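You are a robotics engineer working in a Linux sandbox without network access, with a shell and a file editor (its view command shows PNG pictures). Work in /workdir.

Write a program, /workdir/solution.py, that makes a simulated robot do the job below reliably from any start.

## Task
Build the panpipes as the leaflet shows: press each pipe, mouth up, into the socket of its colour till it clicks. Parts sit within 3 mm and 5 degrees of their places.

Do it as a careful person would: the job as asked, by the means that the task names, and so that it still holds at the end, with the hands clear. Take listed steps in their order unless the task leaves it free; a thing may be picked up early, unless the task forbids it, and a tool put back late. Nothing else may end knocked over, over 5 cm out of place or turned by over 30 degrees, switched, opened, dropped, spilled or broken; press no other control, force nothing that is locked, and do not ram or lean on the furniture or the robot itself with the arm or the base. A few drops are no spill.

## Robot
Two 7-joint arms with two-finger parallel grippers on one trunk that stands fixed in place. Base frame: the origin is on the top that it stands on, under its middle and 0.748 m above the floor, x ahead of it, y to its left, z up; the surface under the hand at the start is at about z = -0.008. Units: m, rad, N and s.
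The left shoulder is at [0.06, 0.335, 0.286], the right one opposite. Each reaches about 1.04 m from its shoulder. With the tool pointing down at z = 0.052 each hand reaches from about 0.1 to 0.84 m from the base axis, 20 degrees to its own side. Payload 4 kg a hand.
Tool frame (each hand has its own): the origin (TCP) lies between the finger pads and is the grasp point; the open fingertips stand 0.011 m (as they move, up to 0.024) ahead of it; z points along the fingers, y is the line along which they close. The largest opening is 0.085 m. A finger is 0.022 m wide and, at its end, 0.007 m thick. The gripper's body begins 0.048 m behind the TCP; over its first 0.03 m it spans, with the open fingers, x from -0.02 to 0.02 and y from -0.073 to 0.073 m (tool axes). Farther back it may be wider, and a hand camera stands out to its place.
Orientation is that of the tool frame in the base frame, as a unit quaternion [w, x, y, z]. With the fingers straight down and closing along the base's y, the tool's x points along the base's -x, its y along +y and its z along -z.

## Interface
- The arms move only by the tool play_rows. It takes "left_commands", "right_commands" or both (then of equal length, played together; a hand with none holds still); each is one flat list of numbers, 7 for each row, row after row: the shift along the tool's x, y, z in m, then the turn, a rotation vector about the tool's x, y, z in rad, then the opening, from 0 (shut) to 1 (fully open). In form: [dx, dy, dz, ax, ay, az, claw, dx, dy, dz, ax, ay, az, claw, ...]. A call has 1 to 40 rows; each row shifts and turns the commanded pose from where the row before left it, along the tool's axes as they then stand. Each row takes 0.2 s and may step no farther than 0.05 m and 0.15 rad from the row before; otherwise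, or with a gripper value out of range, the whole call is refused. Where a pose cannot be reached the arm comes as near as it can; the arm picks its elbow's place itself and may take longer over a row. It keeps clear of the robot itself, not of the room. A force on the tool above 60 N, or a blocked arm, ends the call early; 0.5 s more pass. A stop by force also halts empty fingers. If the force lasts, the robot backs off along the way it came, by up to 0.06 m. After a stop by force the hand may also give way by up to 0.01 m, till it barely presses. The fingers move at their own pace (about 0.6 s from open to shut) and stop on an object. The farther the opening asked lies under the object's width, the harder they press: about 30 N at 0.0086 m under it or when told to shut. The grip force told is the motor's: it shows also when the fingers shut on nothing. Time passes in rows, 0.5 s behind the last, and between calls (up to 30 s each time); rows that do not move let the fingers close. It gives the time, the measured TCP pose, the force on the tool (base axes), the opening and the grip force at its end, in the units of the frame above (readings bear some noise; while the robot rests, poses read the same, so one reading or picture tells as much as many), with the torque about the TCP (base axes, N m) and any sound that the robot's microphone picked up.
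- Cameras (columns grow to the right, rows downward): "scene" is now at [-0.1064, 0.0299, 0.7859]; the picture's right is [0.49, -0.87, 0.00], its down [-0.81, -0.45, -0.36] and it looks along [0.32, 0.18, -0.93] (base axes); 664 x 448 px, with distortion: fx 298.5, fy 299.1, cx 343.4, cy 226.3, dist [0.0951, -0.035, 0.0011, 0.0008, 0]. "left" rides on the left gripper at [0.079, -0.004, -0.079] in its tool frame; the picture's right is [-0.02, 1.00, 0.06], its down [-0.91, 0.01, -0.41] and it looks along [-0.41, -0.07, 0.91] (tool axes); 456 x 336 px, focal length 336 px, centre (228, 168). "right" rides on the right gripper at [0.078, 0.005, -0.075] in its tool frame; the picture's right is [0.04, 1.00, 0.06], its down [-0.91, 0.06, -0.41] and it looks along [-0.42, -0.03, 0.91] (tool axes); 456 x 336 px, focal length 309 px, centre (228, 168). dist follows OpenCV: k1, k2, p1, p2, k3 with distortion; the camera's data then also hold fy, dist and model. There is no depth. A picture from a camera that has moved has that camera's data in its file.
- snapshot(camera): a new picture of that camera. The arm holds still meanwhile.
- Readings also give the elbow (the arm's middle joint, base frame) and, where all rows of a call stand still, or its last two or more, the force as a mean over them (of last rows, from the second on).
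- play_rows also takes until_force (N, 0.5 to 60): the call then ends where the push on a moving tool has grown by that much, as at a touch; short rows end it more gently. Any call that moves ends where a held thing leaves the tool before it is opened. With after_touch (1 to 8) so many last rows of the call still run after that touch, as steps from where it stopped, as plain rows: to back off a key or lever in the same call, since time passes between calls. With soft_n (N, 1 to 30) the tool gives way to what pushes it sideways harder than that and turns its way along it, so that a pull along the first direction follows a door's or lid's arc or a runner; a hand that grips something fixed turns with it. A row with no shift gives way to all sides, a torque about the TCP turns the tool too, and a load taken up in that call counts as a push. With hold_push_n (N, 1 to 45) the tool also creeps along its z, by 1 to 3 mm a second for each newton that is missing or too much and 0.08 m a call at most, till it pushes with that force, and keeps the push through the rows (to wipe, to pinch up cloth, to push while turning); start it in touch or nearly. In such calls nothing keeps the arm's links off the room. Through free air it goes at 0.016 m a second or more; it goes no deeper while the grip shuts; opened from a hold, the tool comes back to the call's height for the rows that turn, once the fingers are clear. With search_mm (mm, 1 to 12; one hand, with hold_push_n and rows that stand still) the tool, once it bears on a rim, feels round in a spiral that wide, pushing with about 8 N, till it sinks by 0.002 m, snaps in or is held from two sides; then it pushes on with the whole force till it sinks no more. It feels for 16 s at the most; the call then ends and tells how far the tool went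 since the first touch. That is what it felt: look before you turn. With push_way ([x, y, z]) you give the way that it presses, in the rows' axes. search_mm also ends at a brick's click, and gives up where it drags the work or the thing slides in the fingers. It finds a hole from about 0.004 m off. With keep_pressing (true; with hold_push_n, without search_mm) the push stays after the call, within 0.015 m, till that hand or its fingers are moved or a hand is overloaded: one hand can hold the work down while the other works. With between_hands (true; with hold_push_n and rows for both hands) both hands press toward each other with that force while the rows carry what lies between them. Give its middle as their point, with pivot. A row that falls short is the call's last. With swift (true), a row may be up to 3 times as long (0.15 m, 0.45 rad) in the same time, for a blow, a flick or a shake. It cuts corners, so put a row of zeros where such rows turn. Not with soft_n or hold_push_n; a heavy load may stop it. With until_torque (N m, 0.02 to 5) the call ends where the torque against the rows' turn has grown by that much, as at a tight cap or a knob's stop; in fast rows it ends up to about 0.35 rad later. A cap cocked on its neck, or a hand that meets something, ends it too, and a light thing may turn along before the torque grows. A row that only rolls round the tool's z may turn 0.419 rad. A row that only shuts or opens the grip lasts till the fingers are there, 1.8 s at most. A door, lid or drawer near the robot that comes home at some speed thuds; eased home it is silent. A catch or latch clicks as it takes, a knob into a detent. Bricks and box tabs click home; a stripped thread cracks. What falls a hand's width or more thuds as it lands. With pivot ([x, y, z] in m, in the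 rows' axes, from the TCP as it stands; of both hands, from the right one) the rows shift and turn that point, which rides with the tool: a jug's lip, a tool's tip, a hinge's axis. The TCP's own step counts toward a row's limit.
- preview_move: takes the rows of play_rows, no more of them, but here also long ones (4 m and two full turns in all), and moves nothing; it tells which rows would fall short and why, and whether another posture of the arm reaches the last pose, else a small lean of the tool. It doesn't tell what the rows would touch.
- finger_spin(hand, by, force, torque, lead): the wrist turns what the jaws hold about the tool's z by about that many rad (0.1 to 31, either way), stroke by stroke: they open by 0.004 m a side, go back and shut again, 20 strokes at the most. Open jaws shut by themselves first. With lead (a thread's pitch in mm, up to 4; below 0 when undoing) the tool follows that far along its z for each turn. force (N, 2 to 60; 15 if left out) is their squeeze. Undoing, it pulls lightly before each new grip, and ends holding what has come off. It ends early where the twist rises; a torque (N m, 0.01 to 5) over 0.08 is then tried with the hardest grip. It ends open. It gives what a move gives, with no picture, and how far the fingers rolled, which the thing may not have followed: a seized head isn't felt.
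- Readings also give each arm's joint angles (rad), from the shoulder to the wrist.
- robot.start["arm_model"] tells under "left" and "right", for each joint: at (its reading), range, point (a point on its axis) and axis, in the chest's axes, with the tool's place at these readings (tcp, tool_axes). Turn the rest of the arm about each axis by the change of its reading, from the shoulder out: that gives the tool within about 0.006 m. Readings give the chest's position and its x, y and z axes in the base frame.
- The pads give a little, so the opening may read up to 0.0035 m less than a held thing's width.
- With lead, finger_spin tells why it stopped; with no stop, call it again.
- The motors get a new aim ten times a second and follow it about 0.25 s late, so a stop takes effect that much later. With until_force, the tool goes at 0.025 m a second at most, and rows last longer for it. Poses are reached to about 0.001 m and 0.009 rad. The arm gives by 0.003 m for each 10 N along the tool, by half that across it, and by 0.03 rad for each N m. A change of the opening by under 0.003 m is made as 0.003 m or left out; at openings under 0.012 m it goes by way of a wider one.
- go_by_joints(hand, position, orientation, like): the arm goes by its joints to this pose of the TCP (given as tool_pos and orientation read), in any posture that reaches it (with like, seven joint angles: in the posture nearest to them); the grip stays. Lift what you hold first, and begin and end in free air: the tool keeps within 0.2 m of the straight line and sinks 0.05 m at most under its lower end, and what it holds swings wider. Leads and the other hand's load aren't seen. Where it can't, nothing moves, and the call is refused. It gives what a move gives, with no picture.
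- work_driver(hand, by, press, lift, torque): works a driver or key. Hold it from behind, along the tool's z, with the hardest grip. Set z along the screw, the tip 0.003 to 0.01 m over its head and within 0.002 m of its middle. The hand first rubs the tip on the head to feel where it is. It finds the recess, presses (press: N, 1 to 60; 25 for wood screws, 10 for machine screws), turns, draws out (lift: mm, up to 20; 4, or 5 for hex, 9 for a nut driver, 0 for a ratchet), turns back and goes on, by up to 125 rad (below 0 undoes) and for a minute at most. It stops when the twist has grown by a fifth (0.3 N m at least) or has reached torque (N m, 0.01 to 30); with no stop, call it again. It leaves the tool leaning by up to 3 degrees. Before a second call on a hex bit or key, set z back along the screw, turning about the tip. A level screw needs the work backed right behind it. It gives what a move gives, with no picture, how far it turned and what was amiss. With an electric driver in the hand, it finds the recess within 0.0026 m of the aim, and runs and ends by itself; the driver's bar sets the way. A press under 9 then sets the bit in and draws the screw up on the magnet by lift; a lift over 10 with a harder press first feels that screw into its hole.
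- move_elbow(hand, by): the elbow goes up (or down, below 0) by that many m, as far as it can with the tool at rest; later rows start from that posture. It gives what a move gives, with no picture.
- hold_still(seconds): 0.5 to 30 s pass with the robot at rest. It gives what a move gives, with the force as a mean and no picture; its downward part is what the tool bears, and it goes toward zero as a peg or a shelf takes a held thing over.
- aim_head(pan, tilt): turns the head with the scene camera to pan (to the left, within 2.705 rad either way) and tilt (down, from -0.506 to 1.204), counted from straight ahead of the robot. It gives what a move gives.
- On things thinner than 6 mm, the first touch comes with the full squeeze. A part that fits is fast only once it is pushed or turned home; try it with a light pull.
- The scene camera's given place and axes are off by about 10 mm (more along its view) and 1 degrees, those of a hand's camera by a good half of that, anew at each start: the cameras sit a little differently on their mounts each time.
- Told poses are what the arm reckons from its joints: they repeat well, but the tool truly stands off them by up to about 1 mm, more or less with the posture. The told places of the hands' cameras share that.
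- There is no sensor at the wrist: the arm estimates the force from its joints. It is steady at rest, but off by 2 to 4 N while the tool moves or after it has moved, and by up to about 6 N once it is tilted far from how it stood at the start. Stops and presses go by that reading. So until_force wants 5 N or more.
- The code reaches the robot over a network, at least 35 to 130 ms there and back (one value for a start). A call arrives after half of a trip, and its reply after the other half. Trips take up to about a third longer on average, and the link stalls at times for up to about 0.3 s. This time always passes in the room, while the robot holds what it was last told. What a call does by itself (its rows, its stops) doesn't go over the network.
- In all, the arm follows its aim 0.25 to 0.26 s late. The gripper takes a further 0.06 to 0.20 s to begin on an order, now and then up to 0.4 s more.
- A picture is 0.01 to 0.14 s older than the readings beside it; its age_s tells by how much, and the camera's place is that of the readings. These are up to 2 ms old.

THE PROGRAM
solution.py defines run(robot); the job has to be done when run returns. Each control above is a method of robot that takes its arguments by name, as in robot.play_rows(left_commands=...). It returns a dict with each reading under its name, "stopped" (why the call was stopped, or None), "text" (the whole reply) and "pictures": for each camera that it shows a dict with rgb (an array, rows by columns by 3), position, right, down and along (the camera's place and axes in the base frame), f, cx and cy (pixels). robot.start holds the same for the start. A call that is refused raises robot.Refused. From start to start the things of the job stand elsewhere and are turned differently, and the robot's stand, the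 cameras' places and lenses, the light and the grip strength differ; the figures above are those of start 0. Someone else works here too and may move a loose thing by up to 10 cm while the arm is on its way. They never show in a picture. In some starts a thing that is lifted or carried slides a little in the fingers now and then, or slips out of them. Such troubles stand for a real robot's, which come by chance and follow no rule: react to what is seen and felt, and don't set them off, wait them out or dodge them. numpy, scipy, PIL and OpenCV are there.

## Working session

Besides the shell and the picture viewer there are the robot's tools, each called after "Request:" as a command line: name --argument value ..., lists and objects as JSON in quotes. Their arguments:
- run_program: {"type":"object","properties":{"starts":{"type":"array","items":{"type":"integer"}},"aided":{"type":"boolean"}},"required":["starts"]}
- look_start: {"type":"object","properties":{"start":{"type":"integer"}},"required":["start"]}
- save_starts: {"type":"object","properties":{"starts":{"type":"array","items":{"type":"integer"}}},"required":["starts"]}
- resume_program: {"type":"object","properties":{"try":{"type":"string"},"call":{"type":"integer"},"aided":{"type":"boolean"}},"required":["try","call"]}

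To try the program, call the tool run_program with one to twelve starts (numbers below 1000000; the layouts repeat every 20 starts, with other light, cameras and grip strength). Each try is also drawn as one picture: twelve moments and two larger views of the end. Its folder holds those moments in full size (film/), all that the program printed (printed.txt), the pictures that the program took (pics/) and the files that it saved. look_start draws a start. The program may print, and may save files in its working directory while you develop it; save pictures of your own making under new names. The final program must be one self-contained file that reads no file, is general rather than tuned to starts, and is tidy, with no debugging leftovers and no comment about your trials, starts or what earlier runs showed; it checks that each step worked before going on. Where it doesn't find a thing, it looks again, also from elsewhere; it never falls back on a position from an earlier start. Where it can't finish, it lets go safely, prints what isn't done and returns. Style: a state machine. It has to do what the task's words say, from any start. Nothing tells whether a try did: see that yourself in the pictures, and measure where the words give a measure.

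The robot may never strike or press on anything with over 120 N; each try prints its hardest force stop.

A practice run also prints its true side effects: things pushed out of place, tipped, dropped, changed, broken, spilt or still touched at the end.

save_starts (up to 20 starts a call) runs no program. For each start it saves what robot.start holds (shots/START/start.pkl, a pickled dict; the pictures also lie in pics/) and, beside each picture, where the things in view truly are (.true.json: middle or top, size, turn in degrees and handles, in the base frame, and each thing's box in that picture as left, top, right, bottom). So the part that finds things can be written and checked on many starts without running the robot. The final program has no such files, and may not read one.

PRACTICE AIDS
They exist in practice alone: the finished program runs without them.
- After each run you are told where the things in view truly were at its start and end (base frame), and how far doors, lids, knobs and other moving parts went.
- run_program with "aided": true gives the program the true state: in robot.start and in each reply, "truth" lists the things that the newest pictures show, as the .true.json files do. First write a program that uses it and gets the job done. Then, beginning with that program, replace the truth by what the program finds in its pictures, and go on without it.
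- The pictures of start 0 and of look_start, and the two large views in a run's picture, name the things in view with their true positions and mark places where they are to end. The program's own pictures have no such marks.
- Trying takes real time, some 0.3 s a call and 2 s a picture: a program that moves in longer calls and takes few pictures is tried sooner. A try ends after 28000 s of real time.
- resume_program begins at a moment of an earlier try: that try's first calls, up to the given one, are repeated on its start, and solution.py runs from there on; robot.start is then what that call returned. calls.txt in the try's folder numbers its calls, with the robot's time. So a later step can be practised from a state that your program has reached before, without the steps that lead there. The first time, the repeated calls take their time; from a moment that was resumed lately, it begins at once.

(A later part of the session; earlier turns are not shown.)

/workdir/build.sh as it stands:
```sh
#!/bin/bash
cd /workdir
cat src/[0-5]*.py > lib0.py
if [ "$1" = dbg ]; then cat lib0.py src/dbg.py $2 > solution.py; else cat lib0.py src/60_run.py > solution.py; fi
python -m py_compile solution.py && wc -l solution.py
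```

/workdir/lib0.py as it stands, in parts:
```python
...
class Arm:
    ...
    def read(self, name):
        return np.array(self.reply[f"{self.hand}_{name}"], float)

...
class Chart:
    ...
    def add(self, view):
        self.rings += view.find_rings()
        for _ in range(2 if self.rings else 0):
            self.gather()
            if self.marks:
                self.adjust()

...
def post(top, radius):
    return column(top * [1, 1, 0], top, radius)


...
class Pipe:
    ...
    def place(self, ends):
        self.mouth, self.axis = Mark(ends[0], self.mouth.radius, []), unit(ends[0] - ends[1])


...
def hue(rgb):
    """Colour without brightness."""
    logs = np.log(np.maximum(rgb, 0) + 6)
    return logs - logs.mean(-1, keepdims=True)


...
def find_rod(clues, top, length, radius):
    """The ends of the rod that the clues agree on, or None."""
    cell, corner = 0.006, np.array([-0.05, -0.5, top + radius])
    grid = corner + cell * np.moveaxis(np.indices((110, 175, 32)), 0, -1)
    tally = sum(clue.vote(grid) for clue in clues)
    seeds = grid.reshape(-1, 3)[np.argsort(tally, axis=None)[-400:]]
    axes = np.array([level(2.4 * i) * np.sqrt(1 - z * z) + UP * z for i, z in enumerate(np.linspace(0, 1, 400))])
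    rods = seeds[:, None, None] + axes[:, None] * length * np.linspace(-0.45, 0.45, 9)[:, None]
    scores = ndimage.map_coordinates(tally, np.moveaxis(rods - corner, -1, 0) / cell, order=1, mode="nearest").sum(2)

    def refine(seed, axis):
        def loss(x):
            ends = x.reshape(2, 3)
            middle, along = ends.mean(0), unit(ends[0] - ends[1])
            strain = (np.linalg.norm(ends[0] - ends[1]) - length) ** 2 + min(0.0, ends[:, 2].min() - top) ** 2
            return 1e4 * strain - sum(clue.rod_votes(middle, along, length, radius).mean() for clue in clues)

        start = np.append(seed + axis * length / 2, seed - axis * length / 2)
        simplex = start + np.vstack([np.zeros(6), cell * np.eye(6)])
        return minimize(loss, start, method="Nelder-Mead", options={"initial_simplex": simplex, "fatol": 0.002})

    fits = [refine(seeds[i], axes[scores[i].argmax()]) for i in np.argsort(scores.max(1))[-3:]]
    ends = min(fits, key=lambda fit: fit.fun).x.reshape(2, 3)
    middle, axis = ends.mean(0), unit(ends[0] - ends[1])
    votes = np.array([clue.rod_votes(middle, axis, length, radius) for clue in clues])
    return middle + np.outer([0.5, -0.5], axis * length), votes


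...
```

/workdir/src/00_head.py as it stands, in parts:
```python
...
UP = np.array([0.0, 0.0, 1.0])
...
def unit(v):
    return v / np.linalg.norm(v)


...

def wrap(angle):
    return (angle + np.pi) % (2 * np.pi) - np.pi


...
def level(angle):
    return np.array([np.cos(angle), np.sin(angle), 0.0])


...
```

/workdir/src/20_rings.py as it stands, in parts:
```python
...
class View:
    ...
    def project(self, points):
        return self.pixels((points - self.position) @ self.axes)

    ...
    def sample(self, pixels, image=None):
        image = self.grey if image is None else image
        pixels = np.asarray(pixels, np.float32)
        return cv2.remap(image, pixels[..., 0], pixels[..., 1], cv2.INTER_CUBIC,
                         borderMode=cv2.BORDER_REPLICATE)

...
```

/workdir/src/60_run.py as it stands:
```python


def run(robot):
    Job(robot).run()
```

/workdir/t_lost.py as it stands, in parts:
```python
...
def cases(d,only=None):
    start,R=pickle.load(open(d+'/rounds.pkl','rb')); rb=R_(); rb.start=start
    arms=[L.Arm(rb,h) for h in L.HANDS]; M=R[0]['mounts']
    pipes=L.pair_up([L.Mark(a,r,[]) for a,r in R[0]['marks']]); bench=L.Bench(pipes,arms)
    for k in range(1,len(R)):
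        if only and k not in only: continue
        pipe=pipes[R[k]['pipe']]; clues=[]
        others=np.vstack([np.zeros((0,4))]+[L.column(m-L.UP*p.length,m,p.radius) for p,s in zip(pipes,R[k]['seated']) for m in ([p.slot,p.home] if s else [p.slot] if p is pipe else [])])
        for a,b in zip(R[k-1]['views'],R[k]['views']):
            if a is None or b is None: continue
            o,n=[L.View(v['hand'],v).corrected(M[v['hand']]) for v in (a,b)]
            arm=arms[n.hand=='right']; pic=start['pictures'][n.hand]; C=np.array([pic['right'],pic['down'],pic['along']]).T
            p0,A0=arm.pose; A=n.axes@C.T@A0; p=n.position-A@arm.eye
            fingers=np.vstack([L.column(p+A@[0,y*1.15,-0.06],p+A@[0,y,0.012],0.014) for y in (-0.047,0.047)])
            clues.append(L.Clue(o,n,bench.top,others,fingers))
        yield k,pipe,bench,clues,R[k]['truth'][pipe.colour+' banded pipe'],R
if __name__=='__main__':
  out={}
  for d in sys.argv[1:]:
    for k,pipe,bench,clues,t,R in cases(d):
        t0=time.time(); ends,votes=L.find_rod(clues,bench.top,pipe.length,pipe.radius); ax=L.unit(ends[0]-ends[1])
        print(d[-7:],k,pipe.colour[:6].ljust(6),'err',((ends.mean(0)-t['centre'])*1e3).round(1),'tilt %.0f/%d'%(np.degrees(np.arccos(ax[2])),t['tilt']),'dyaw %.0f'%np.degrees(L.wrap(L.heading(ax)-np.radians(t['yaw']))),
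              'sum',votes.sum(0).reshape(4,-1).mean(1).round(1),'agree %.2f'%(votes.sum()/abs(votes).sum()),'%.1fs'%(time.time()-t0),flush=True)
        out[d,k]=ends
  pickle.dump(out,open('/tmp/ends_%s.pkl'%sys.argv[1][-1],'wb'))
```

View /tmp/m.png

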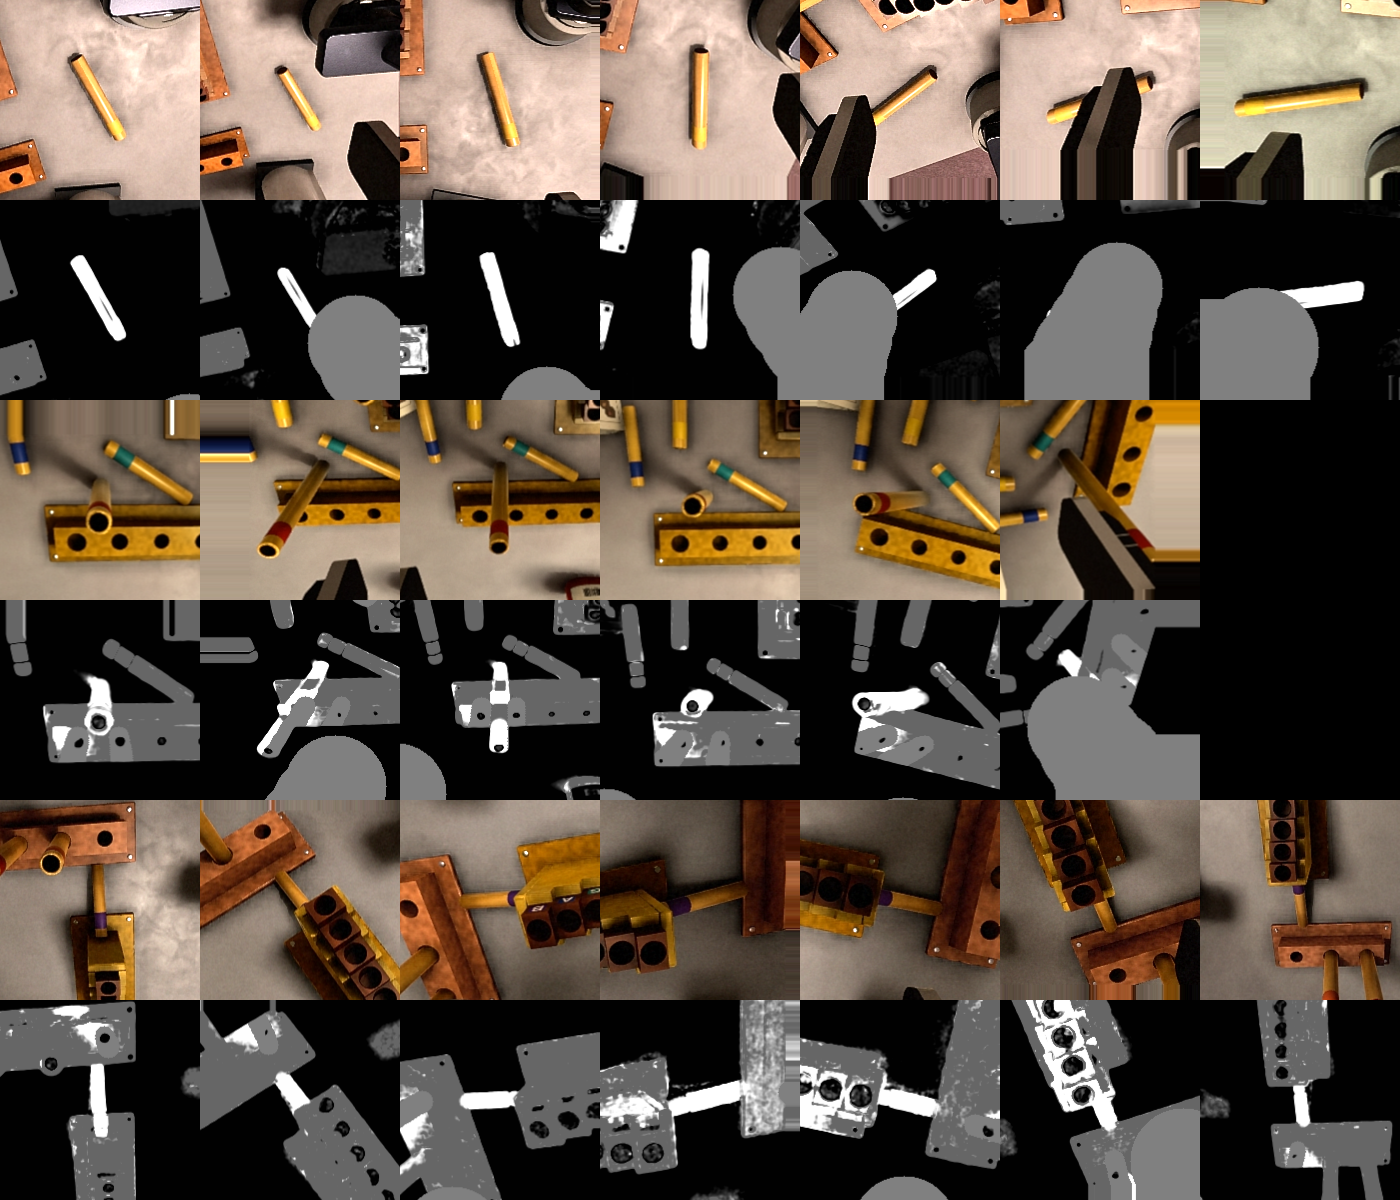

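```bash
cd /workdir; cat > src/45_lost.py <<'E'


# ---------------------------------------------------------------- a lost pipe

BAND = (0.016, 0.026)           # from the mouth to where the coloured band surely is
BARE = (0.035, 0.045)           # and to bare cane below it


def hue(rgb):
    """Colour without brightness."""
    logs = np.log(np.maximum(rgb, 0) + 6)
    return logs - logs.mean(-1, keepdims=True)


class Clue:
    """A new view against an old one from the same place. Pixels that have changed and are not grey
    vote for the lost pipe (1) and grey ones against it (-1); changes that are known of do not count."""

    def __init__(self, old, new, top, known_changes, obstacles):
        self.view = new
        self.depth = self.depths(obstacles)
        rays = new.rays(np.dstack(np.indices(new.grey.shape)[::-1]))
        ground = new.position + rays * (new.position[2] - top - 0.03) / np.maximum(-rays[..., 2:], 0.1)
        now = cv2.GaussianBlur(new.rgb, (0, 0), 1.0)
        before = cv2.GaussianBlur(old.sample(old.project(ground), old.rgb), (0, 0), 1.0)
        before *= np.median((now + 1) / (abs(before) + 1), axis=(0, 1))
        light = np.linalg.norm(now, axis=2)

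        def change(shift):
            then = np.roll(before, shift, (0, 1))
            shadow = np.minimum(1.1, (now * then).sum(2) / ((then * then).sum(2) + 1))
            return np.linalg.norm(now - shadow[..., None] * then, axis=2) / (light + 25)

        changed = np.clip(np.min([*map(change, itertools.product((-1, 0, 1), repeat=2))], axis=0) / 0.08 - 0.5, 0, 1)
        changed = np.where(self.depths(known_changes) < 1, 0, 1.2 * changed - 0.2)
        coloured = np.clip(np.linalg.norm(hue(now) - np.median(hue(now), axis=(0, 1)), axis=2) / 0.15 - 0.8, 0, 1)
        self.votes = coloured * changed - (1 - coloured) * np.clip(light / 30 - 0.4, 0, 1)

    def depths(self, balls):
        """The depth of the nearest ball in each pixel, 1 m where there is none."""
        image = np.ones(self.view.grey.shape, np.float32)
        depths = (balls[:, :3] - self.view.position) @ self.view.axes[:, 2]
        pixels = self.view.project(balls[:, :3])
        for i in np.argsort(-depths)[:np.sum(depths > 0.03)]:
            radius = round(1.1 * self.view.f * balls[i, 3] / depths[i] + 2)
            cv2.circle(image, (round(pixels[i, 0]), round(pixels[i, 1])), radius, depths[i], -1)
        return image

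    def vote(self, points):
        local = (points - self.view.position) @ self.view.axes
        pixels = np.moveaxis(self.view.pixels(local), -1, 0)[::-1]
        in_sight = local[..., 2] < ndimage.map_coordinates(self.depth, pixels, order=0)
        return ndimage.map_coordinates(self.votes, pixels, order=1) * in_sight

    def outline(self, ends, along, across):
        """A grid on a rod as this view sees it, in m from its first end and from its axis."""
        axis = unit(ends[1] - ends[0])
        aside = unit(np.cross(axis, ends[0] - self.view.position))
        return ends[0] + along[:, None, None] * axis + across[:, None] * aside

    def band(self, ends, radius):
        """How the colour near the rod's first end differs from the bare cane's, and how well that is seen."""
        patches = [self.outline(ends, np.linspace(*part, 8), np.linspace(-0.6, 0.6, 7) * radius) for part in (BAND, BARE)]
        band, bare = (hue(self.view.sample(self.view.project(patch), self.view.rgb).mean(0)) for patch in patches)
        slant = unit(ends[1] - ends[0]) @ unit(ends[0] - self.view.position)
        return np.median(band - bare, axis=0), max(0, min(self.vote(p).mean() for p in patches)) * (abs(slant) < 0.85)


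def fit_rod(clues, guess, length, radius):
    """The rod near the guess whose outline gets the most votes and whose flanks get the fewest; its score and ends."""
    along, across = np.linspace(-radius / 2, length + radius / 2, 48), np.linspace(-1.8, 1.8, 13)
    weights = np.outer(np.minimum(1, np.minimum(along, length - along) / radius + 0.5), np.cos(1.4 * across))

    def loss(x):
        ends = stretched(x.reshape(2, 3), length)
        votes = sum(clue.vote(clue.outline(ends, along, across * radius)) for clue in clues)
        return 1e4 * np.sum((ends.ravel() - x) ** 2) - np.sum(votes * weights) / abs(weights).sum()

    simplex = guess.ravel() + 0.008 * np.eye(7, 6)
    fit = minimize(loss, guess.ravel(), method="Nelder-Mead", options={"initial_simplex": simplex, "fatol": 0.005})
    return -fit.fun, stretched(fit.x.reshape(2, 3), length)


def find_rod(clues, top, length, radius):
    """The ends of the rod that the clues agree on, or None."""
    cell, corner = 0.006, np.array([-0.1, -0.5, top + radius])
    grid = corner + cell * np.moveaxis(np.indices((120, 175, 32)), 0, -1)
    tally = sum(clue.vote(grid) for clue in clues)
    axes = np.array([level(2.4 * i) * np.sqrt(1 - z * z) + UP * z for i, z in enumerate(np.linspace(0, 1, 600))])
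    rods = axes[:, None, None] * length * np.add.outer(np.linspace(-1, 0, 15), np.linspace(0.05, 0.95, 12))[..., None]
    fits = []
    for _ in range(4):
        guesses = grid.reshape(-1, 3)[tally.argmax()] + rods.reshape(-1, 12, 3)
        scores = ndimage.map_coordinates(tally, (guesses - corner).T / cell, order=1, mode="nearest").sum(0)
        guess = guesses[np.argmax(np.where(guesses[..., 2].min(1) > top, scores, -np.inf))]
        fits.append(fit_rod(clues, stretched(guess[[0, -1]], length), length, radius))
        tally[cdist(grid.reshape(-1, 3), guess).min(1).reshape(tally.shape) < 0.02] = 0
    ends = max(fits, key=lambda fit: fit[0])[1]
    votes = np.array([clue.vote(clue.outline(ends, np.linspace(0, length, 24), np.linspace(-0.7, 0.7, 5) * radius))
                      for clue in clues]).mean(2)
    return ends, votes, [round(f[0], 1) for f in fits]
E
python - <<'E'
p='src/00_head.py'; s=open(p).read()
s=s.replace('''def wrap(angle):''','''def stretched(ends, length):
    """The ends of a rod of this length with the same middle and direction."""
    return ends.mean(0) + np.outer([0.5, -0.5], unit(ends[0] - ends[1]) * length)


def wrap(angle):''')
open(p,'w').write(s)
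s=open('t_lost.py').read()
s=s.replace("p+A@[0,y,0.012],0.014)","p+A@[0,y,0.008],0.011)").replace("others,fingers))","others,np.vstack([fingers,bench.fixtures]+[L.post(p.home if s else p.slot,p.radius) for i,(p,s) in enumerate(zip(pipes,R[k]['seated'])) if s or i>R[k]['pipe']])))")
s=s.replace("ends,votes=L.find_rod","ends,votes,sc=L.find_rod").replace("'%.1fs'%(time.time()-t0)","np.array(sc),bands(clues,ends,pipe)")
s=s.replace("if __name__","""def bands(clues,ends,pipe):
    o=[]
    for e in (ends,ends[::-1]):
        d,w=zip(*[c.band(e,pipe.radius) for c in clues]); o.append('%s %.0f'%((100*np.array(w)@np.array(d)/(sum(w)+1)).round().astype(int),sum(w)))
    return ' | '.join(o)
if __name__""")
open('t_lost.py','w').write(s)
E
./build.sh dbg; export OMP_NUM_THREADS=1; time (python t_lost.py runs/013_start5 runs/013_start8 > /tmp/a.txt 2>&1 &  python t_lost.py runs/013_start9 runs/013_start13 > /tmp/b.txt 2>&1; wait); cat /tmp/a.txt /tmp/b.txt | sed 's/  */ /g'
```

```text
1085 solution.py
_start5 1 purple err [ 1.4 -0.4 -2.3] tilt 95/90 dyaw 89 sum [17. 17.5 19.2 18.5] agree 1.00 [17.8 17.8 2.9 17.8] [-31 -41 73] 16 | [ 1 1 -2] 19
_start5 2 blue err [ 1.7 -0. -0.7] tilt 92/90 dyaw 90 sum [11.6 13.2 16.6 17.1] agree 0.98 [14.8 14.8 2.5 14.8] [-79 -13 92] 13 | [-1 0 2] 16
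_start5 3 teal err [28.4 48. -9. ] tilt 96/95 dyaw 9 sum [ 8.8 14.1 14.9 14.7] agree 0.95 [13.3 13. 12.9 7.6] [-21 -33 53] 12 | [ 4 1 -5] 13
_start5 4 green err [ 0.1 -0.4 -6.7] tilt 178/0 dyaw 124 sum [13.8 16.9 17.4 15. ] agree 0.99 [14.1 4.2 1.9 4.9] [ 1 -2 2] 1 | [-21 13 9] 5
_start5 5 yellow err [-113.1 24.6 -5.5] tilt 114/90 dyaw 22 sum [ 4.1 15.9 18.4 3. ] agree 0.77 [12.2 12.5 11.7 11.7] [ 15 21 -36] 10 | [ 4 1 -4] 5
_start5 6 orange err [ 0.4 -0.4 13. ] tilt 179/0 dyaw 112 sum [14.8 18. 16.1 5.5] agree 0.95 [12.3 11.8 1.2 12.4] [ 1 -1 -1] 1 | [-30 5 25] 5
_start8 1 purple err [ 0.7 0.3 -0.8] tilt 94/90 dyaw 89 sum [18.5 18.9 19.4 18.3] agree 1.00 [17.1 17.1 1.9 11.1] [-38 -69 110] 19 | [ 6 3 -9] 18
_start8 2 blue err [-1.4 -1.2 1.7] tilt 90/90 dyaw -90 sum [ 7.6 9. 11.3 12.5] agree 0.98 [2.7 9.8 3.1 9.9] [-85 -34 118] 8 | [ 3 2 -5] 10
_start8 3 teal err [-0.6 -0.2 0.3] tilt 90/90 dyaw 90 sum [17.3 18.2 17.1 17.7] agree 1.00 [16.4 16.5 4.9 2.4] [0 0 0] 18 | [-117 8 110] 17
_start8 4 yellow err [-1.5 0.4 0.6] tilt 89/90 dyaw 90 sum [16. 16.2 17.2 17.7] agree 1.00 [15.9 15.9 3.4 15.9] [ 15 19 -35] 16 | [ 2 1 -2] 18
_start8 5 orange err [ 1.5 -0.5 0.3] tilt 92/94 dyaw -88 sum [19. 18.7 16.3 17.5] agree 1.00 [15.2 15.2 15.2 15.2] [ 54 6 -60] 20 | [-5 -2 7] 16
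_start8 6 red err [ -1.3 -1.9 -18.8] tilt 176/0 dyaw 106 sum [9.9 8.6 7.3 3.9] agree 0.88 [7.5 7.4 2. 3.9] [-16 -12 28] 3 | [-1 -1 2] 1
_start9 1 purple err [ 0.5 0.3 -2.2] tilt 89/90 dyaw -90 sum [18.2 17.6 16.2 14.4] agree 1.00 [15.8 15.8 2.2 2.1] [-3 -1 5] 17 | [-36 -53 90] 14
_start9 2 blue err [197. 261.8 93.4] tilt 133/0 dyaw 92 sum [0.1 0.1 0.1 0. ] agree 0.96 [0. 0.4 0.2 0.2] [0 0 0] 0 | [0 0 0] 0
_start9 3 teal err [-44.1 -26.5 -3.9] tilt 100/90 dyaw 170 sum [ 9.8 11.7 15.3 12.1] agree 0.95 [10.8 8.4 2.6 8.4] [ 0 -6 6] 11 | [ 1 0 -1] 16
_start9 4 green err [ 1.8 -0. -2.6] tilt 97/90 dyaw 91 sum [16.7 19.7 20. 16.8] agree 1.00 [16.7 16.7 9.9 16.7] [ 1 0 -1] 18 | [-46 25 21] 19
_start9 5 yellow err [ 2.4 -3.9 -3.3] tilt 99/90 dyaw 93 sum [10.4 13.1 14.1 13.1] agree 0.97 [12.8 12.9 2. 12.9] [ 2 2 -5] 10 | [ 1 0 -1] 14
_start9 6 red err [ 0.7 0.3 -3.8] tilt 90/90 dyaw -90 sum [17.5 18.1 15.1 12.4] agree 0.99 [15.5 11.9 11.5 7.7] [ 43 -54 10] 17 | [ 0 1 -1] 2
start13 1 purple err [ 2.5 -12.1 -2.5] tilt 127/74 dyaw 20 sum [13. 17.4 17.8 12.8] agree 0.99 [13.3 13.4 13.4 2.9] [ 8 3 -10] 5 | [-5 -3 9] 14
start13 2 blue err [-1.3 -1.8 2.9] tilt 93/90 dyaw 87 sum [15.6 15.4 16.9 17. ] agree 1.00 [12.4 12.3 12.3 3.2] [-96 -31 127] 17 | [-2 1 0] 17
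start13 3 teal err [-68.8 -45.5 1. ] tilt 80/90 dyaw 97 sum [14.7 20.9 19. 9.7] agree 0.85 [15.5 15.7 12.8 12.8] [-2 -1 2] 21 | [-71 -17 87] 17
start13 4 yellow err [-0.5 2.1 -1. ] tilt 90/90 dyaw -90 sum [12.3 12.6 13.6 14.6] agree 1.00 [12.4 12.3 12.4 2.8] [ 9 14 -24] 12 | [ 1 1 -1] 14
start13 5 orange err [-0.9 1.9 -0.7] tilt 90/90 dyaw -90 sum [14.1 15.6 15.4 14. ] agree 1.00 [12.8 12.8 12.8 0.8] [ 38 -10 -28] 14 | [ 1 0 -1] 14
start13 6 red err [-14. 1.2 -3.3] tilt 114/109 dyaw -156 sum [15.4 17.5 19.4 14.7] agree 0.99 [15.4 15.5 15.5 15.3] [ 54 -54 2] 15 | [-3 -1 4] 14
real	1m32.919s
user	2m57.810s
sys	0m2.570s
```

```bash
cd /workdir; cat > t_fit.py <<'E'
import sys,numpy as np,lib0 as L
from scipy.optimize import minimize
from t_lost import cases
def fit(clues,guess,length,radius,kind):
    if kind=='in0.9': along,across=np.linspace(0.01,0.99,24)*length,np.linspace(-.9,.9,5); w=np.ones((24,5))
    if kind=='in1.2': along,across=np.linspace(-0.003,length+0.003,48),np.linspace(-1.2,1.2,11); w=np.ones((48,11))
    if kind=='soft':
        along,across=np.linspace(-radius,length+radius,48),np.linspace(-1.5,1.5,13)
        w=np.outer(np.clip(np.minimum(along,length-along)/radius/2+0.55,0,1),np.clip(1.6-abs(across),0,1))
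    if kind=='softpos':
        along,across=np.linspace(-radius,length+radius,48),np.linspace(-1.5,1.5,13)
        w=np.outer(np.clip(np.minimum(along,length-along)/radius/2+0.55,0,1),np.clip(1.6-abs(across),0,1))
    def loss(x):
        e=L.stretched(x.reshape(2,3),length)
        vs=[c.vote(c.outline(e,along,across*radius)) for c in clues]
        v=sum(np.maximum(x,-0.2) for x in vs) if kind=='softpos' else sum(vs)
        return 1e4*np.sum((e.ravel()-x)**2)-np.sum(v*w)/abs(w).sum()
    f=minimize(loss,guess.ravel(),method='Nelder-Mead',options={'initial_simplex':guess.ravel()+0.008*np.eye(7,6),'fatol':0.005})
    return L.stretched(f.x.reshape(2,3),length)
rng=np.random.default_rng(0)
for s,ks in {'5':[1,2,4,6],'8':[1,2,5,6],'9':[1,4,5,6],'13':[1,2,4,6]}.items():
    if s not in sys.argv[1:]: continue
    for k,pipe,bench,clues,t,R in cases('runs/013_start'+s,ks):
        g=L.find_rod(clues,bench.top,pipe.length,pipe.radius)[0]; g=g-g.mean(0)+t['centre']+rng.normal(0,0.004,(2,3)); o=''
        for kind in ['in0.9','in1.2','soft','softpos']:
            e=fit(clues,g,pipe.length,pipe.radius,kind); ax=L.unit(e[0]-e[1]); d=(e.mean(0)-t['centre'])*1e3
            o+=' | along %5.1f lat %4.1f tilt %4.1f'%(d@ax,np.linalg.norm(np.cross(d,ax)),np.degrees(np.arcsin(abs(ax[2])))-abs(90-t['tilt']))
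        print('%3s/%d'%(s,k),o,flush=True)
E
export OMP_NUM_THREADS=1; time (python t_fit.py 5 8 > /tmp/a.txt 2>&1 &  python t_fit.py 9 13 > /tmp/b.txt 2>&1; wait); cat /tmp/a.txt /tmp/b.txt
```

```text
  5/1  | along  -0.1 lat  1.3 tilt  2.9 | along   3.0 lat  6.4 tilt  8.4 | along   2.3 lat  5.5 tilt  7.7 | along   2.9 lat  6.4 tilt 10.9
  5/2  | along   0.7 lat  1.7 tilt  2.8 | along   3.9 lat  4.1 tilt  6.1 | along   2.7 lat  3.3 tilt  6.7 | along   2.6 lat  3.0 tilt  6.9
  5/4  | along   8.8 lat  0.3 tilt -0.1 | along  13.0 lat  2.2 tilt -3.2 | along   9.3 lat  0.7 tilt -2.0 | along   8.0 lat  1.1 tilt -5.3
  5/6  | along  -2.6 lat  0.6 tilt -0.4 | along  -3.9 lat  0.6 tilt -2.6 | along  -5.9 lat  0.7 tilt -3.0 | along  -6.3 lat  1.1 tilt -2.6
  8/1  | along   0.6 lat  1.2 tilt  3.7 | along   1.2 lat  3.0 tilt  6.4 | along  -0.0 lat  2.1 tilt  6.2 | along   0.5 lat  2.0 tilt  5.7
  8/2  | along   1.3 lat  0.2 tilt  0.7 | along   1.5 lat  2.0 tilt  3.7 | along   0.3 lat  2.7 tilt  4.1 | along   0.4 lat  2.5 tilt  3.7
  8/5  | along   0.7 lat  0.5 tilt -2.8 | along   2.1 lat  5.0 tilt  2.0 | along   2.5 lat  8.4 tilt -0.7 | along   1.4 lat  6.6 tilt -1.3
  8/6  | along  -1.6 lat  0.8 tilt -1.6 | along  10.4 lat  0.7 tilt -4.2 | along  16.6 lat  1.1 tilt -4.7 | along  27.2 lat  0.6 tilt -4.7
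  9/1  | along  -0.8 lat  0.4 tilt  2.4 | along  -2.4 lat  3.7 tilt  5.7 | along  -2.6 lat  2.8 tilt  6.0 | along  -2.1 lat  2.7 tilt  5.0
  9/4  | along  -0.0 lat  3.3 tilt  2.7 | along   4.9 lat  7.1 tilt  4.0 | along   5.0 lat  5.5 tilt  5.7 | along   5.3 lat  4.8 tilt 11.9
  9/5  | along  -0.7 lat  3.8 tilt  5.3 | along   3.1 lat  7.4 tilt  9.4 | along   2.7 lat  6.2 tilt 10.8 | along   0.3 lat 11.7 tilt 17.9
  9/6  | along  -2.4 lat  2.5 tilt  1.1 | along  -1.0 lat  7.1 tilt  0.3 | along  -2.3 lat  4.0 tilt  1.1 | along  -2.6 lat  1.0 tilt  0.7
 13/1  | along  13.7 lat  8.1 tilt 40.5 | along   2.1 lat 10.9 tilt 50.3 | along   3.9 lat  8.6 tilt 43.6 | along   2.9 lat  8.5 tilt 43.6
 13/2  | along   0.8 lat  2.3 tilt  0.5 | along   2.9 lat  2.1 tilt  7.1 | along   0.0 lat  1.5 tilt  2.2 | along  -0.4 lat  0.8 tilt  3.1
 13/4  | along  -1.9 lat  0.8 tilt  0.0 | along   1.3 lat  5.6 tilt  1.8 | along  -1.0 lat  1.8 tilt  2.0 | along  -2.4 lat  0.6 tilt  0.9
 13/6  | along  -5.3 lat  2.8 tilt  0.5 | along  -4.3 lat  3.7 tilt  4.3 | along  -3.3 lat  1.4 tilt  2.5 | along  -4.9 lat  0.6 tilt  5.9
real	1m15.344s
user	2m22.788s
sys	0m1.999s
```

```bash
cd /workdir; cat > t_fit.py <<'E'
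import sys,time,numpy as np,lib0 as L
from scipy.optimize import minimize
from t_lost import cases
def passing(origin,rays,ends):
    span=ends[1]-ends[0]; off=ends[0]-origin
    a,b=rays@off,rays@span
    t=np.clip((a*b-off@span)/(span@span-b*b+1e-9),0,1)
    d=a+t*b
    return np.sqrt(np.maximum(0,off@off+2*t*(off@span)+t*t*(span@span)-d*d)),d
def fit(clues,guess,length,radius,kind):
    inset,soft,grow=kind
    B=[]
    for c in clues:
        rays=c.view.rays(np.dstack(np.indices(c.votes.shape)[::-1]))[::2,::2]
        gap,d=passing(c.view.position,rays,guess); m=(gap<0.03)
        B.append((c.view.position,rays[m],(c.votes[::2,::2]*(2*d/c.view.f)**2)[m],(c.depth[::2,::2]/(rays@c.view.axes[:,2]))[m]))
    def loss(x):
        e=L.stretched(x.reshape(2,3),length); core=L.stretched(e,length-inset*radius); s=0
        for o,r,v,lim in B:
            gap,d=passing(o,r,core); s+=v@(np.clip((radius+grow-gap)/soft+0.5,0,1)*(d<lim))
        return 1e4*np.sum((e.ravel()-x)**2)-s/(2*radius*length)
    f=minimize(loss,guess.ravel(),method='Nelder-Mead',options={'initial_simplex':guess.ravel()+0.008*np.eye(7,6),'fatol':0.005})
    return L.stretched(f.x.reshape(2,3),length)
rng=np.random.default_rng(0)
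for s,ks in {'5':[1,2,4,6],'8':[1,2,5,6],'9':[1,4,5,6],'13':[1,2,4,6]}.items():
    if s not in sys.argv[1:]: continue
    for k,pipe,bench,clues,t,R in cases('runs/013_start'+s,ks):
        g=L.find_rod(clues,bench.top,pipe.length,pipe.radius)[0]; g=g-g.mean(0)+t['centre']+rng.normal(0,0.004,(2,3)); o=''; t0=time.time()
        for kind in [(1.4,0.002,0),(1.4,0.005,0.001),(0.8,0.003,0.001)]:
            e=fit(clues,g,pipe.length,pipe.radius,kind); ax=L.unit(e[0]-e[1]); d=(e.mean(0)-t['centre'])*1e3
            o+=' | along %5.1f lat %4.1f tilt %4.1f'%(d@ax,np.linalg.norm(np.cross(d,ax)),np.degrees(np.arcsin(abs(ax[2])))-abs(90-t['tilt']))
        print('%3s/%d'%(s,k),o,'%.1f'%(time.time()-t0),flush=True)
E
export OMP_NUM_THREADS=1; time (python t_fit.py 5 8 > /tmp/a.txt 2>&1 &  python t_fit.py 9 13 > /tmp/b.txt 2>&1; wait); cat /tmp/a.txt /tmp/b.txt
```

```text
  5/1  | along   0.3 lat  0.7 tilt  0.2 | along   0.5 lat  2.7 tilt  0.5 | along   1.2 lat  2.9 tilt  2.6 1.1
  5/2  | along   1.3 lat  0.9 tilt  0.8 | along   2.0 lat  1.7 tilt  0.7 | along   3.0 lat  1.9 tilt  2.5 1.0
  5/4  | along  -2.1 lat  0.9 tilt -1.3 | along  -0.7 lat  0.9 tilt -1.5 | along   0.7 lat  0.8 tilt -0.9 1.3
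  5/6  | along  -3.3 lat  0.9 tilt -0.6 | along  -0.1 lat  1.3 tilt -0.7 | along   2.4 lat  1.0 tilt -0.3 1.3
  8/1  | along  -0.4 lat  2.7 tilt  0.9 | along  -0.3 lat  0.6 tilt  1.1 | along  -0.1 lat  0.6 tilt  3.4 1.0
  8/2  | along  -0.9 lat  2.9 tilt  0.2 | along  -0.2 lat  0.4 tilt  0.4 | along   0.7 lat  0.2 tilt  1.6 0.9
  8/5  | along   0.2 lat  3.5 tilt -1.6 | along   0.3 lat  0.6 tilt -0.8 | along   0.7 lat  1.0 tilt -0.4 1.3
  8/6  | along   0.6 lat  0.9 tilt -0.8 | along   0.8 lat  1.3 tilt -0.7 | along   0.4 lat  1.3 tilt -1.2 1.2
  9/1  | along  -0.6 lat  0.4 tilt  2.3 | along  -1.3 lat  1.3 tilt  0.0 | along  -1.9 lat  1.2 tilt  2.7 1.0
  9/4  | along  -0.0 lat  0.8 tilt  3.5 | along   0.8 lat  1.6 tilt  2.7 | along   1.7 lat  1.9 tilt  0.9 1.1
  9/5  | along   0.1 lat  0.8 tilt  0.5 | along   1.2 lat  1.5 tilt  0.8 | along   2.8 lat  2.0 tilt  2.9 1.2
  9/6  | along  -0.9 lat  1.4 tilt  0.5 | along  -1.1 lat  1.2 tilt  0.2 | along  -1.3 lat  2.1 tilt  0.3 1.2
 13/1  | along   0.4 lat  0.6 tilt -1.7 | along   1.1 lat  1.2 tilt -1.1 | along  -1.6 lat  1.0 tilt -0.7 1.2
 13/2  | along   0.5 lat  6.2 tilt  0.1 | along   0.7 lat  3.9 tilt  0.5 | along   1.2 lat  2.1 tilt  1.0 1.1
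 13/4  | along  -1.1 lat  2.4 tilt  0.5 | along  -0.6 lat  1.3 tilt  0.3 | along   0.5 lat  0.6 tilt  0.6 1.1
 13/6  | along  -0.6 lat  3.2 tilt -1.6 | along  -0.9 lat  2.4 tilt -0.7 | along  -0.2 lat  2.1 tilt  0.5 1.3
real	1m5.616s
user	2m6.363s
sys	0m1.782s
```

```bash
cd /workdir; python - <<'E'
p='src/45_lost.py'; s=open(p).read()
a=s.index('class Clue:')
s=s[:a]+'''def passing(origin, rays, ends):
    """How near the rays come to the line between two ends, and how far from their origin."""
    span, offset = ends[1] - ends[0], ends[0] - origin
    reach, slant = rays @ offset, rays @ span
    share = np.clip((reach * slant - offset @ span) / (span @ span - slant ** 2 + 1e-9), 0, 1)
    ranges = reach + share * slant
    squares = offset @ offset + 2 * share * (offset @ span) + share ** 2 * (span @ span) - ranges ** 2
    return np.sqrt(np.maximum(squares, 0)), ranges


class Clue:
    """A new view against an old one from the same place. Pixels that have changed and are not grey
    vote for the lost pipe (1) and grey ones against it (-1); changes that are known of do not count."""

    def __init__(self, old, new, top, known_changes, obstacles):
        self.view = new
        self.depth = self.depths(obstacles)
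        self.rays = new.rays(np.dstack(np.indices(new.grey.shape)[::-1]))
        ground = new.position + self.rays * (new.position[2] - top - 0.03) / np.maximum(-self.rays[..., 2:], 0.1)
        now = cv2.GaussianBlur(new.rgb, (0, 0), 1.0)
        before = cv2.GaussianBlur(old.sample(old.project(ground), old.rgb), (0, 0), 1.0)
        before *= np.median((now + 1) / (abs(before) + 1), axis=(0, 1))
        light = np.linalg.norm(now, axis=2)

        def change(shift):
            then = np.roll(before, shift, (0, 1))
            shadow = np.minimum(1.1, (now * then).sum(2) / ((then * then).sum(2) + 1))
            return np.linalg.norm(now - shadow[..., None] * then, axis=2) / (light + 25)

        changed = np.clip(np.min([*map(change, itertools.product((-1, 0, 1), repeat=2))], axis=0) / 0.08 - 0.5, 0, 1)
        changed = np.where(self.depths(known_changes) < 1, 0, 1.2 * changed - 0.2)
        coloured = np.clip(np.linalg.norm(hue(now) - np.median(hue(now), axis=(0, 1)), axis=2) / 0.15 - 0.8, 0, 1)
        self.votes = coloured * changed - (1 - coloured) * np.clip(light / 30 - 0.4, 0, 1)

    def depths(self, balls):
        """The depth of the nearest ball in each pixel, 1 m where there is none."""
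        image = np.ones(self.view.grey.shape, np.float32)
        depths = (balls[:, :3] - self.view.position) @ self.view.axes[:, 2]
        pixels = self.view.project(balls[:, :3])
        for i in np.argsort(-depths)[:np.sum(depths > 0.03)]:
            radius = round(1.1 * self.view.f * balls[i, 3] / depths[i] + 2)
            cv2.circle(image, (round(pixels[i, 0]), round(pixels[i, 1])), radius, depths[i], -1)
        return image

    def vote(self, points):
        local = (points - self.view.position) @ self.view.axes
        pixels = np.moveaxis(self.view.pixels(local), -1, 0)[::-1]
        in_sight = local[..., 2] < ndimage.map_coordinates(self.depth, pixels, order=0)
        return ndimage.map_coordinates(self.votes, pixels, order=1) * in_sight

    def around(self, ends):
        """The rays that pass near a rod: their origin, ways, votes by area, and how far each runs free."""
        rays, votes, depth = self.rays[::2, ::2], self.votes[::2, ::2], self.depth[::2, ::2]
        gaps, ranges = passing(self.view.position, rays, ends)
        near = gaps < 0.03
        areas = (2 * ranges[near] / self.view.f) ** 2
        return self.view.position, rays[near], votes[near] * areas, depth[near] / (rays[near] @ self.view.axes[:, 2])

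    def patch(self, ends, part, radius):
        """Points on a part of a rod, counted from its first end, spread across it as this view sees it."""
        axis = unit(ends[1] - ends[0])
        aside = radius * unit(np.cross(axis, ends[0] - self.view.position))
        return ends[0] + np.linspace(*part, 8)[:, None, None] * axis + np.linspace(-0.6, 0.6, 7)[:, None] * aside

    def band(self, ends, radius):
        """How the colour near a rod's first end differs from the bare cane's, and how well that is seen."""
        patches = [self.patch(ends, part, radius) for part in (BAND, BARE)]
        band, bare = (hue(self.view.sample(self.view.project(patch), self.view.rgb).mean(0)) for patch in patches)
        from_aside = abs(unit(ends[1] - ends[0]) @ unit(ends[0] - self.view.position)) < 0.85
        return np.median(band - bare, axis=0), from_aside * max(0, min(self.vote(patch).mean() for patch in patches))


def fit_rod(clues, guess, length, radius):
    """The rod near the guess whose outline takes in the most votes: these, counted in whole views, and its ends."""
    bundles = [clue.around(guess) for clue in clues]

    def loss(x):
        core, total = stretched(x.reshape(2, 3), length - 1.4 * radius), 0.0
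        for origin, rays, votes, free in bundles:
            gaps, ranges = passing(origin, rays, core)
            total += votes @ (np.clip((radius - gaps) / 0.005 + 0.7, 0, 1) * (ranges < free))
        return 1e4 * (np.linalg.norm(x[:3] - x[3:]) - length) ** 2 - total / (2 * radius * length)

    simplex = guess.ravel() + 0.008 * np.eye(7, 6)
    fit = minimize(loss, guess.ravel(), method="Nelder-Mead", options={"initial_simplex": simplex, "fatol": 0.005})
    return -fit.fun, stretched(fit.x.reshape(2, 3), length)


def guess_rods(clues, top, length):
    """Rough rods through the places over the top that have the most votes."""
    cell, corner = 0.006, np.array([-0.1, -0.5, top + 0.008])
    grid = corner + cell * np.moveaxis(np.indices((120, 175, 32)), 0, -1)
    tally = sum(clue.vote(grid) for clue in clues)
    axes = np.array([level(2.4 * i) * np.sqrt(1 - z * z) + UP * z for i, z in enumerate(np.linspace(0, 1, 600))])
    shares = np.add.outer(np.linspace(-1, 0, 15), np.linspace(0, 1, 12))
    rods = (length * axes[:, None, None] * shares[..., None]).reshape(-1, 12, 3)
    for _ in range(5):
        tried = grid.reshape(-1, 3)[tally.argmax()] + rods
        scores = ndimage.map_coordinates(tally, (tried - corner).T / cell, order=1, mode="nearest").sum(0)
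        best = tried[np.argmax(np.where(tried[..., 2].min(1) > top - cell, scores, -np.inf))]
        tally[cdist(grid.reshape(-1, 3), best).min(1).reshape(tally.shape) < 0.02] = 0
        yield best[[0, -1]]


def find_pipe(clues, top, length, radius):
    """The mouth and the tip of the pipe that the clues agree on from end to end, or None."""

    def is_whole(ends):
        thirds = [(i * length / 3, (i + 1) * length / 3) for i in range(3)]
        votes = np.array([[clue.vote(clue.patch(ends, third, radius)).mean() for third in thirds] for clue in clues])
        return np.all(votes.sum(0) > 0.5 + 0.5 * abs(votes).sum(0))

    def banded(ends):
        differences, weights = zip(*(clue.band(ends, radius) for clue in clues))
        return np.linalg.norm(np.dot(weights, differences)) / (sum(weights) + 1) + 0.15 * unit(ends[0] - ends[1])[2] ** 3

    fits = [fit_rod(clues, guess, length, radius) for guess in guess_rods(clues, top, length)]
    ends = next((ends for _, ends in sorted(fits, key=lambda fit: -fit[0]) if is_whole(ends)), None)
    return None if ends is None else max(ends, ends[::-1], key=banded)
'''
open(p,'w').write(s)
s=open('t_lost.py').read()
a=s.index("if __name__")
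s=s[:a]+'''if __name__=='__main__':
  out={}
  for d in sys.argv[1:]:
    for k,pipe,bench,clues,t,R in cases(d):
        t0=time.time(); ends=L.find_pipe(clues,bench.top,pipe.length,pipe.radius)
        if ends is None: print(d[-7:],k,'None',t['centre']); continue
        ax=L.unit(ends[0]-ends[1])
        print(d[-7:],k,pipe.colour[:6].ljust(6),'err',((ends.mean(0)-t['centre'])*1e3).round(1),'tilt %.1f/%d'%(np.degrees(np.arccos(ax[2])),t['tilt']),bands(clues,ends,pipe),'%.1fs'%(time.time()-t0),flush=True)
        out[d,k]=(R[k]['pipe'],ends)
  pickle.dump(out,open('/tmp/ends_%s.pkl'%sys.argv[1][-1],'wb'))
'''
open('t_lost.py','w').write(s)
E
./build.sh dbg; export OMP_NUM_THREADS=1; time (python t_lost.py runs/013_start5 runs/013_start8 > /tmp/a.txt 2>&1 &  python t_lost.py runs/013_start9 runs/013_start13 > /tmp/b.txt 2>&1; wait); cat /tmp/a.txt /tmp/b.txt | sed 's/  */ /g'
```

```text
1117 solution.py
_start5 1 purple err [ 1.3 -0.5 -2.4] tilt 90.5/90 [-31 -42 74] 16 | [ 1 1 -2] 19 2.7s
_start5 2 blue err [ 2. -0.1 -1.6] tilt 90.8/90 [-79 -13 92] 13 | [-1 0 2] 16 2.4s
_start5 3 teal err [ 0.6 -1.2 -0.6] tilt 95.3/95 [-85 22 63] 15 | [ 2 0 -2] 16 2.8s
_start5 4 green err [ 0.4 -0.8 0.8] tilt 1.5/0 [ 41 -31 -10] 8 | [ 3 -1 -2] 3 2.3s
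_start5 5 yellow err [ 1.2 -1.4 -0.2] tilt 90.1/90 [ 2 7 -9] 11 | [0 0 0] 11 2.4s
_start5 6 orange err [ 0.7 -0.5 3.9] tilt 0.5/0 [-35 12 23] 7 | [ 0 -5 6] 0 3.1s
_start8 1 purple err [-0.5 0.2 -0.4] tilt 91.1/90 [-39 -70 111] 19 | [ 6 3 -9] 18 2.5s
_start8 2 blue err [-0.2 -0.2 0.4] tilt 89.6/90 [-84 -34 118] 8 | [ 3 2 -5] 10 2.4s
_start8 3 teal err [-0.5 0.5 0.2] tilt 91.3/90 [-117 8 110] 17 | [ 1 1 -2] 17 3.0s
_start8 4 yellow err [-1.1 0.7 0.8] tilt 89.5/90 [ 15 20 -35] 16 | [ 1 1 -2] 18 2.9s
_start8 5 orange err [ 0.7 -0.1 -0.2] tilt 93.2/94 [ 55 7 -62] 20 | [-4 -1 6] 16 2.9s
_start8 6 red err [ 0.3 1.3 -1.2] tilt 0.6/0 [-22 32 -7] 2 | [-1 -1 2] 0 3.2s
_start9 1 purple err [ 1.4 0. -1.3] tilt 90.0/90 [-37 -55 92] 14 | [-2 -1 3] 17 2.6s
_start9 2 None [0.358, -0.154, 0.052]
_start9 3 teal err [-38.6 -24.9 -2.2] tilt 91.7/90 [ 36 51 -86] 11 | [ 1 0 -1] 15 2.4s
_start9 4 green err [ 0.9 1. -1.2] tilt 92.7/90 [-46 23 20] 19 | [ 1 1 -2] 18 2.7s
_start9 5 yellow err [-0.3 1.2 -1.5] tilt 90.8/90 [ 7 10 -17] 8 | [ 1 1 -2] 14 2.4s
_start9 6 red err [ 1.1 0.3 -1.1] tilt 90.2/90 [ 43 -54 10] 17 | [0 0 0] 1 3.2s
start13 1 purple err [ 1. -0.6 -0.8] tilt 75.1/74 [-33 -55 88] 10 | [ 7 3 -10] 16 2.8s
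start13 2 blue err [-0.6 -0.9 3.8] tilt 89.5/90 [-96 -32 128] 17 | [-2 1 0] 17 2.8s
start13 3 teal err [-69.5 -45.7 -0.2] tilt 102.8/90 [-70 -16 86] 16 | [-2 -1 2] 21 2.8s
start13 4 yellow err [-1. 0.6 0.7] tilt 89.6/90 [ 12 16 -27] 12 | [0 0 0] 14 2.6s
start13 5 orange err [-0.9 0.9 1.2] tilt 89.3/90 [ 40 -9 -30] 14 | [ 1 0 -2] 14 2.7s
start13 6 red err [ 0.6 -0.4 2.9] tilt 108.1/109 [ 24 -26 2] 18 | [0 0 1] 10 2.9s
real	1m12.805s
user	2m21.069s
sys	0m2.449s
```

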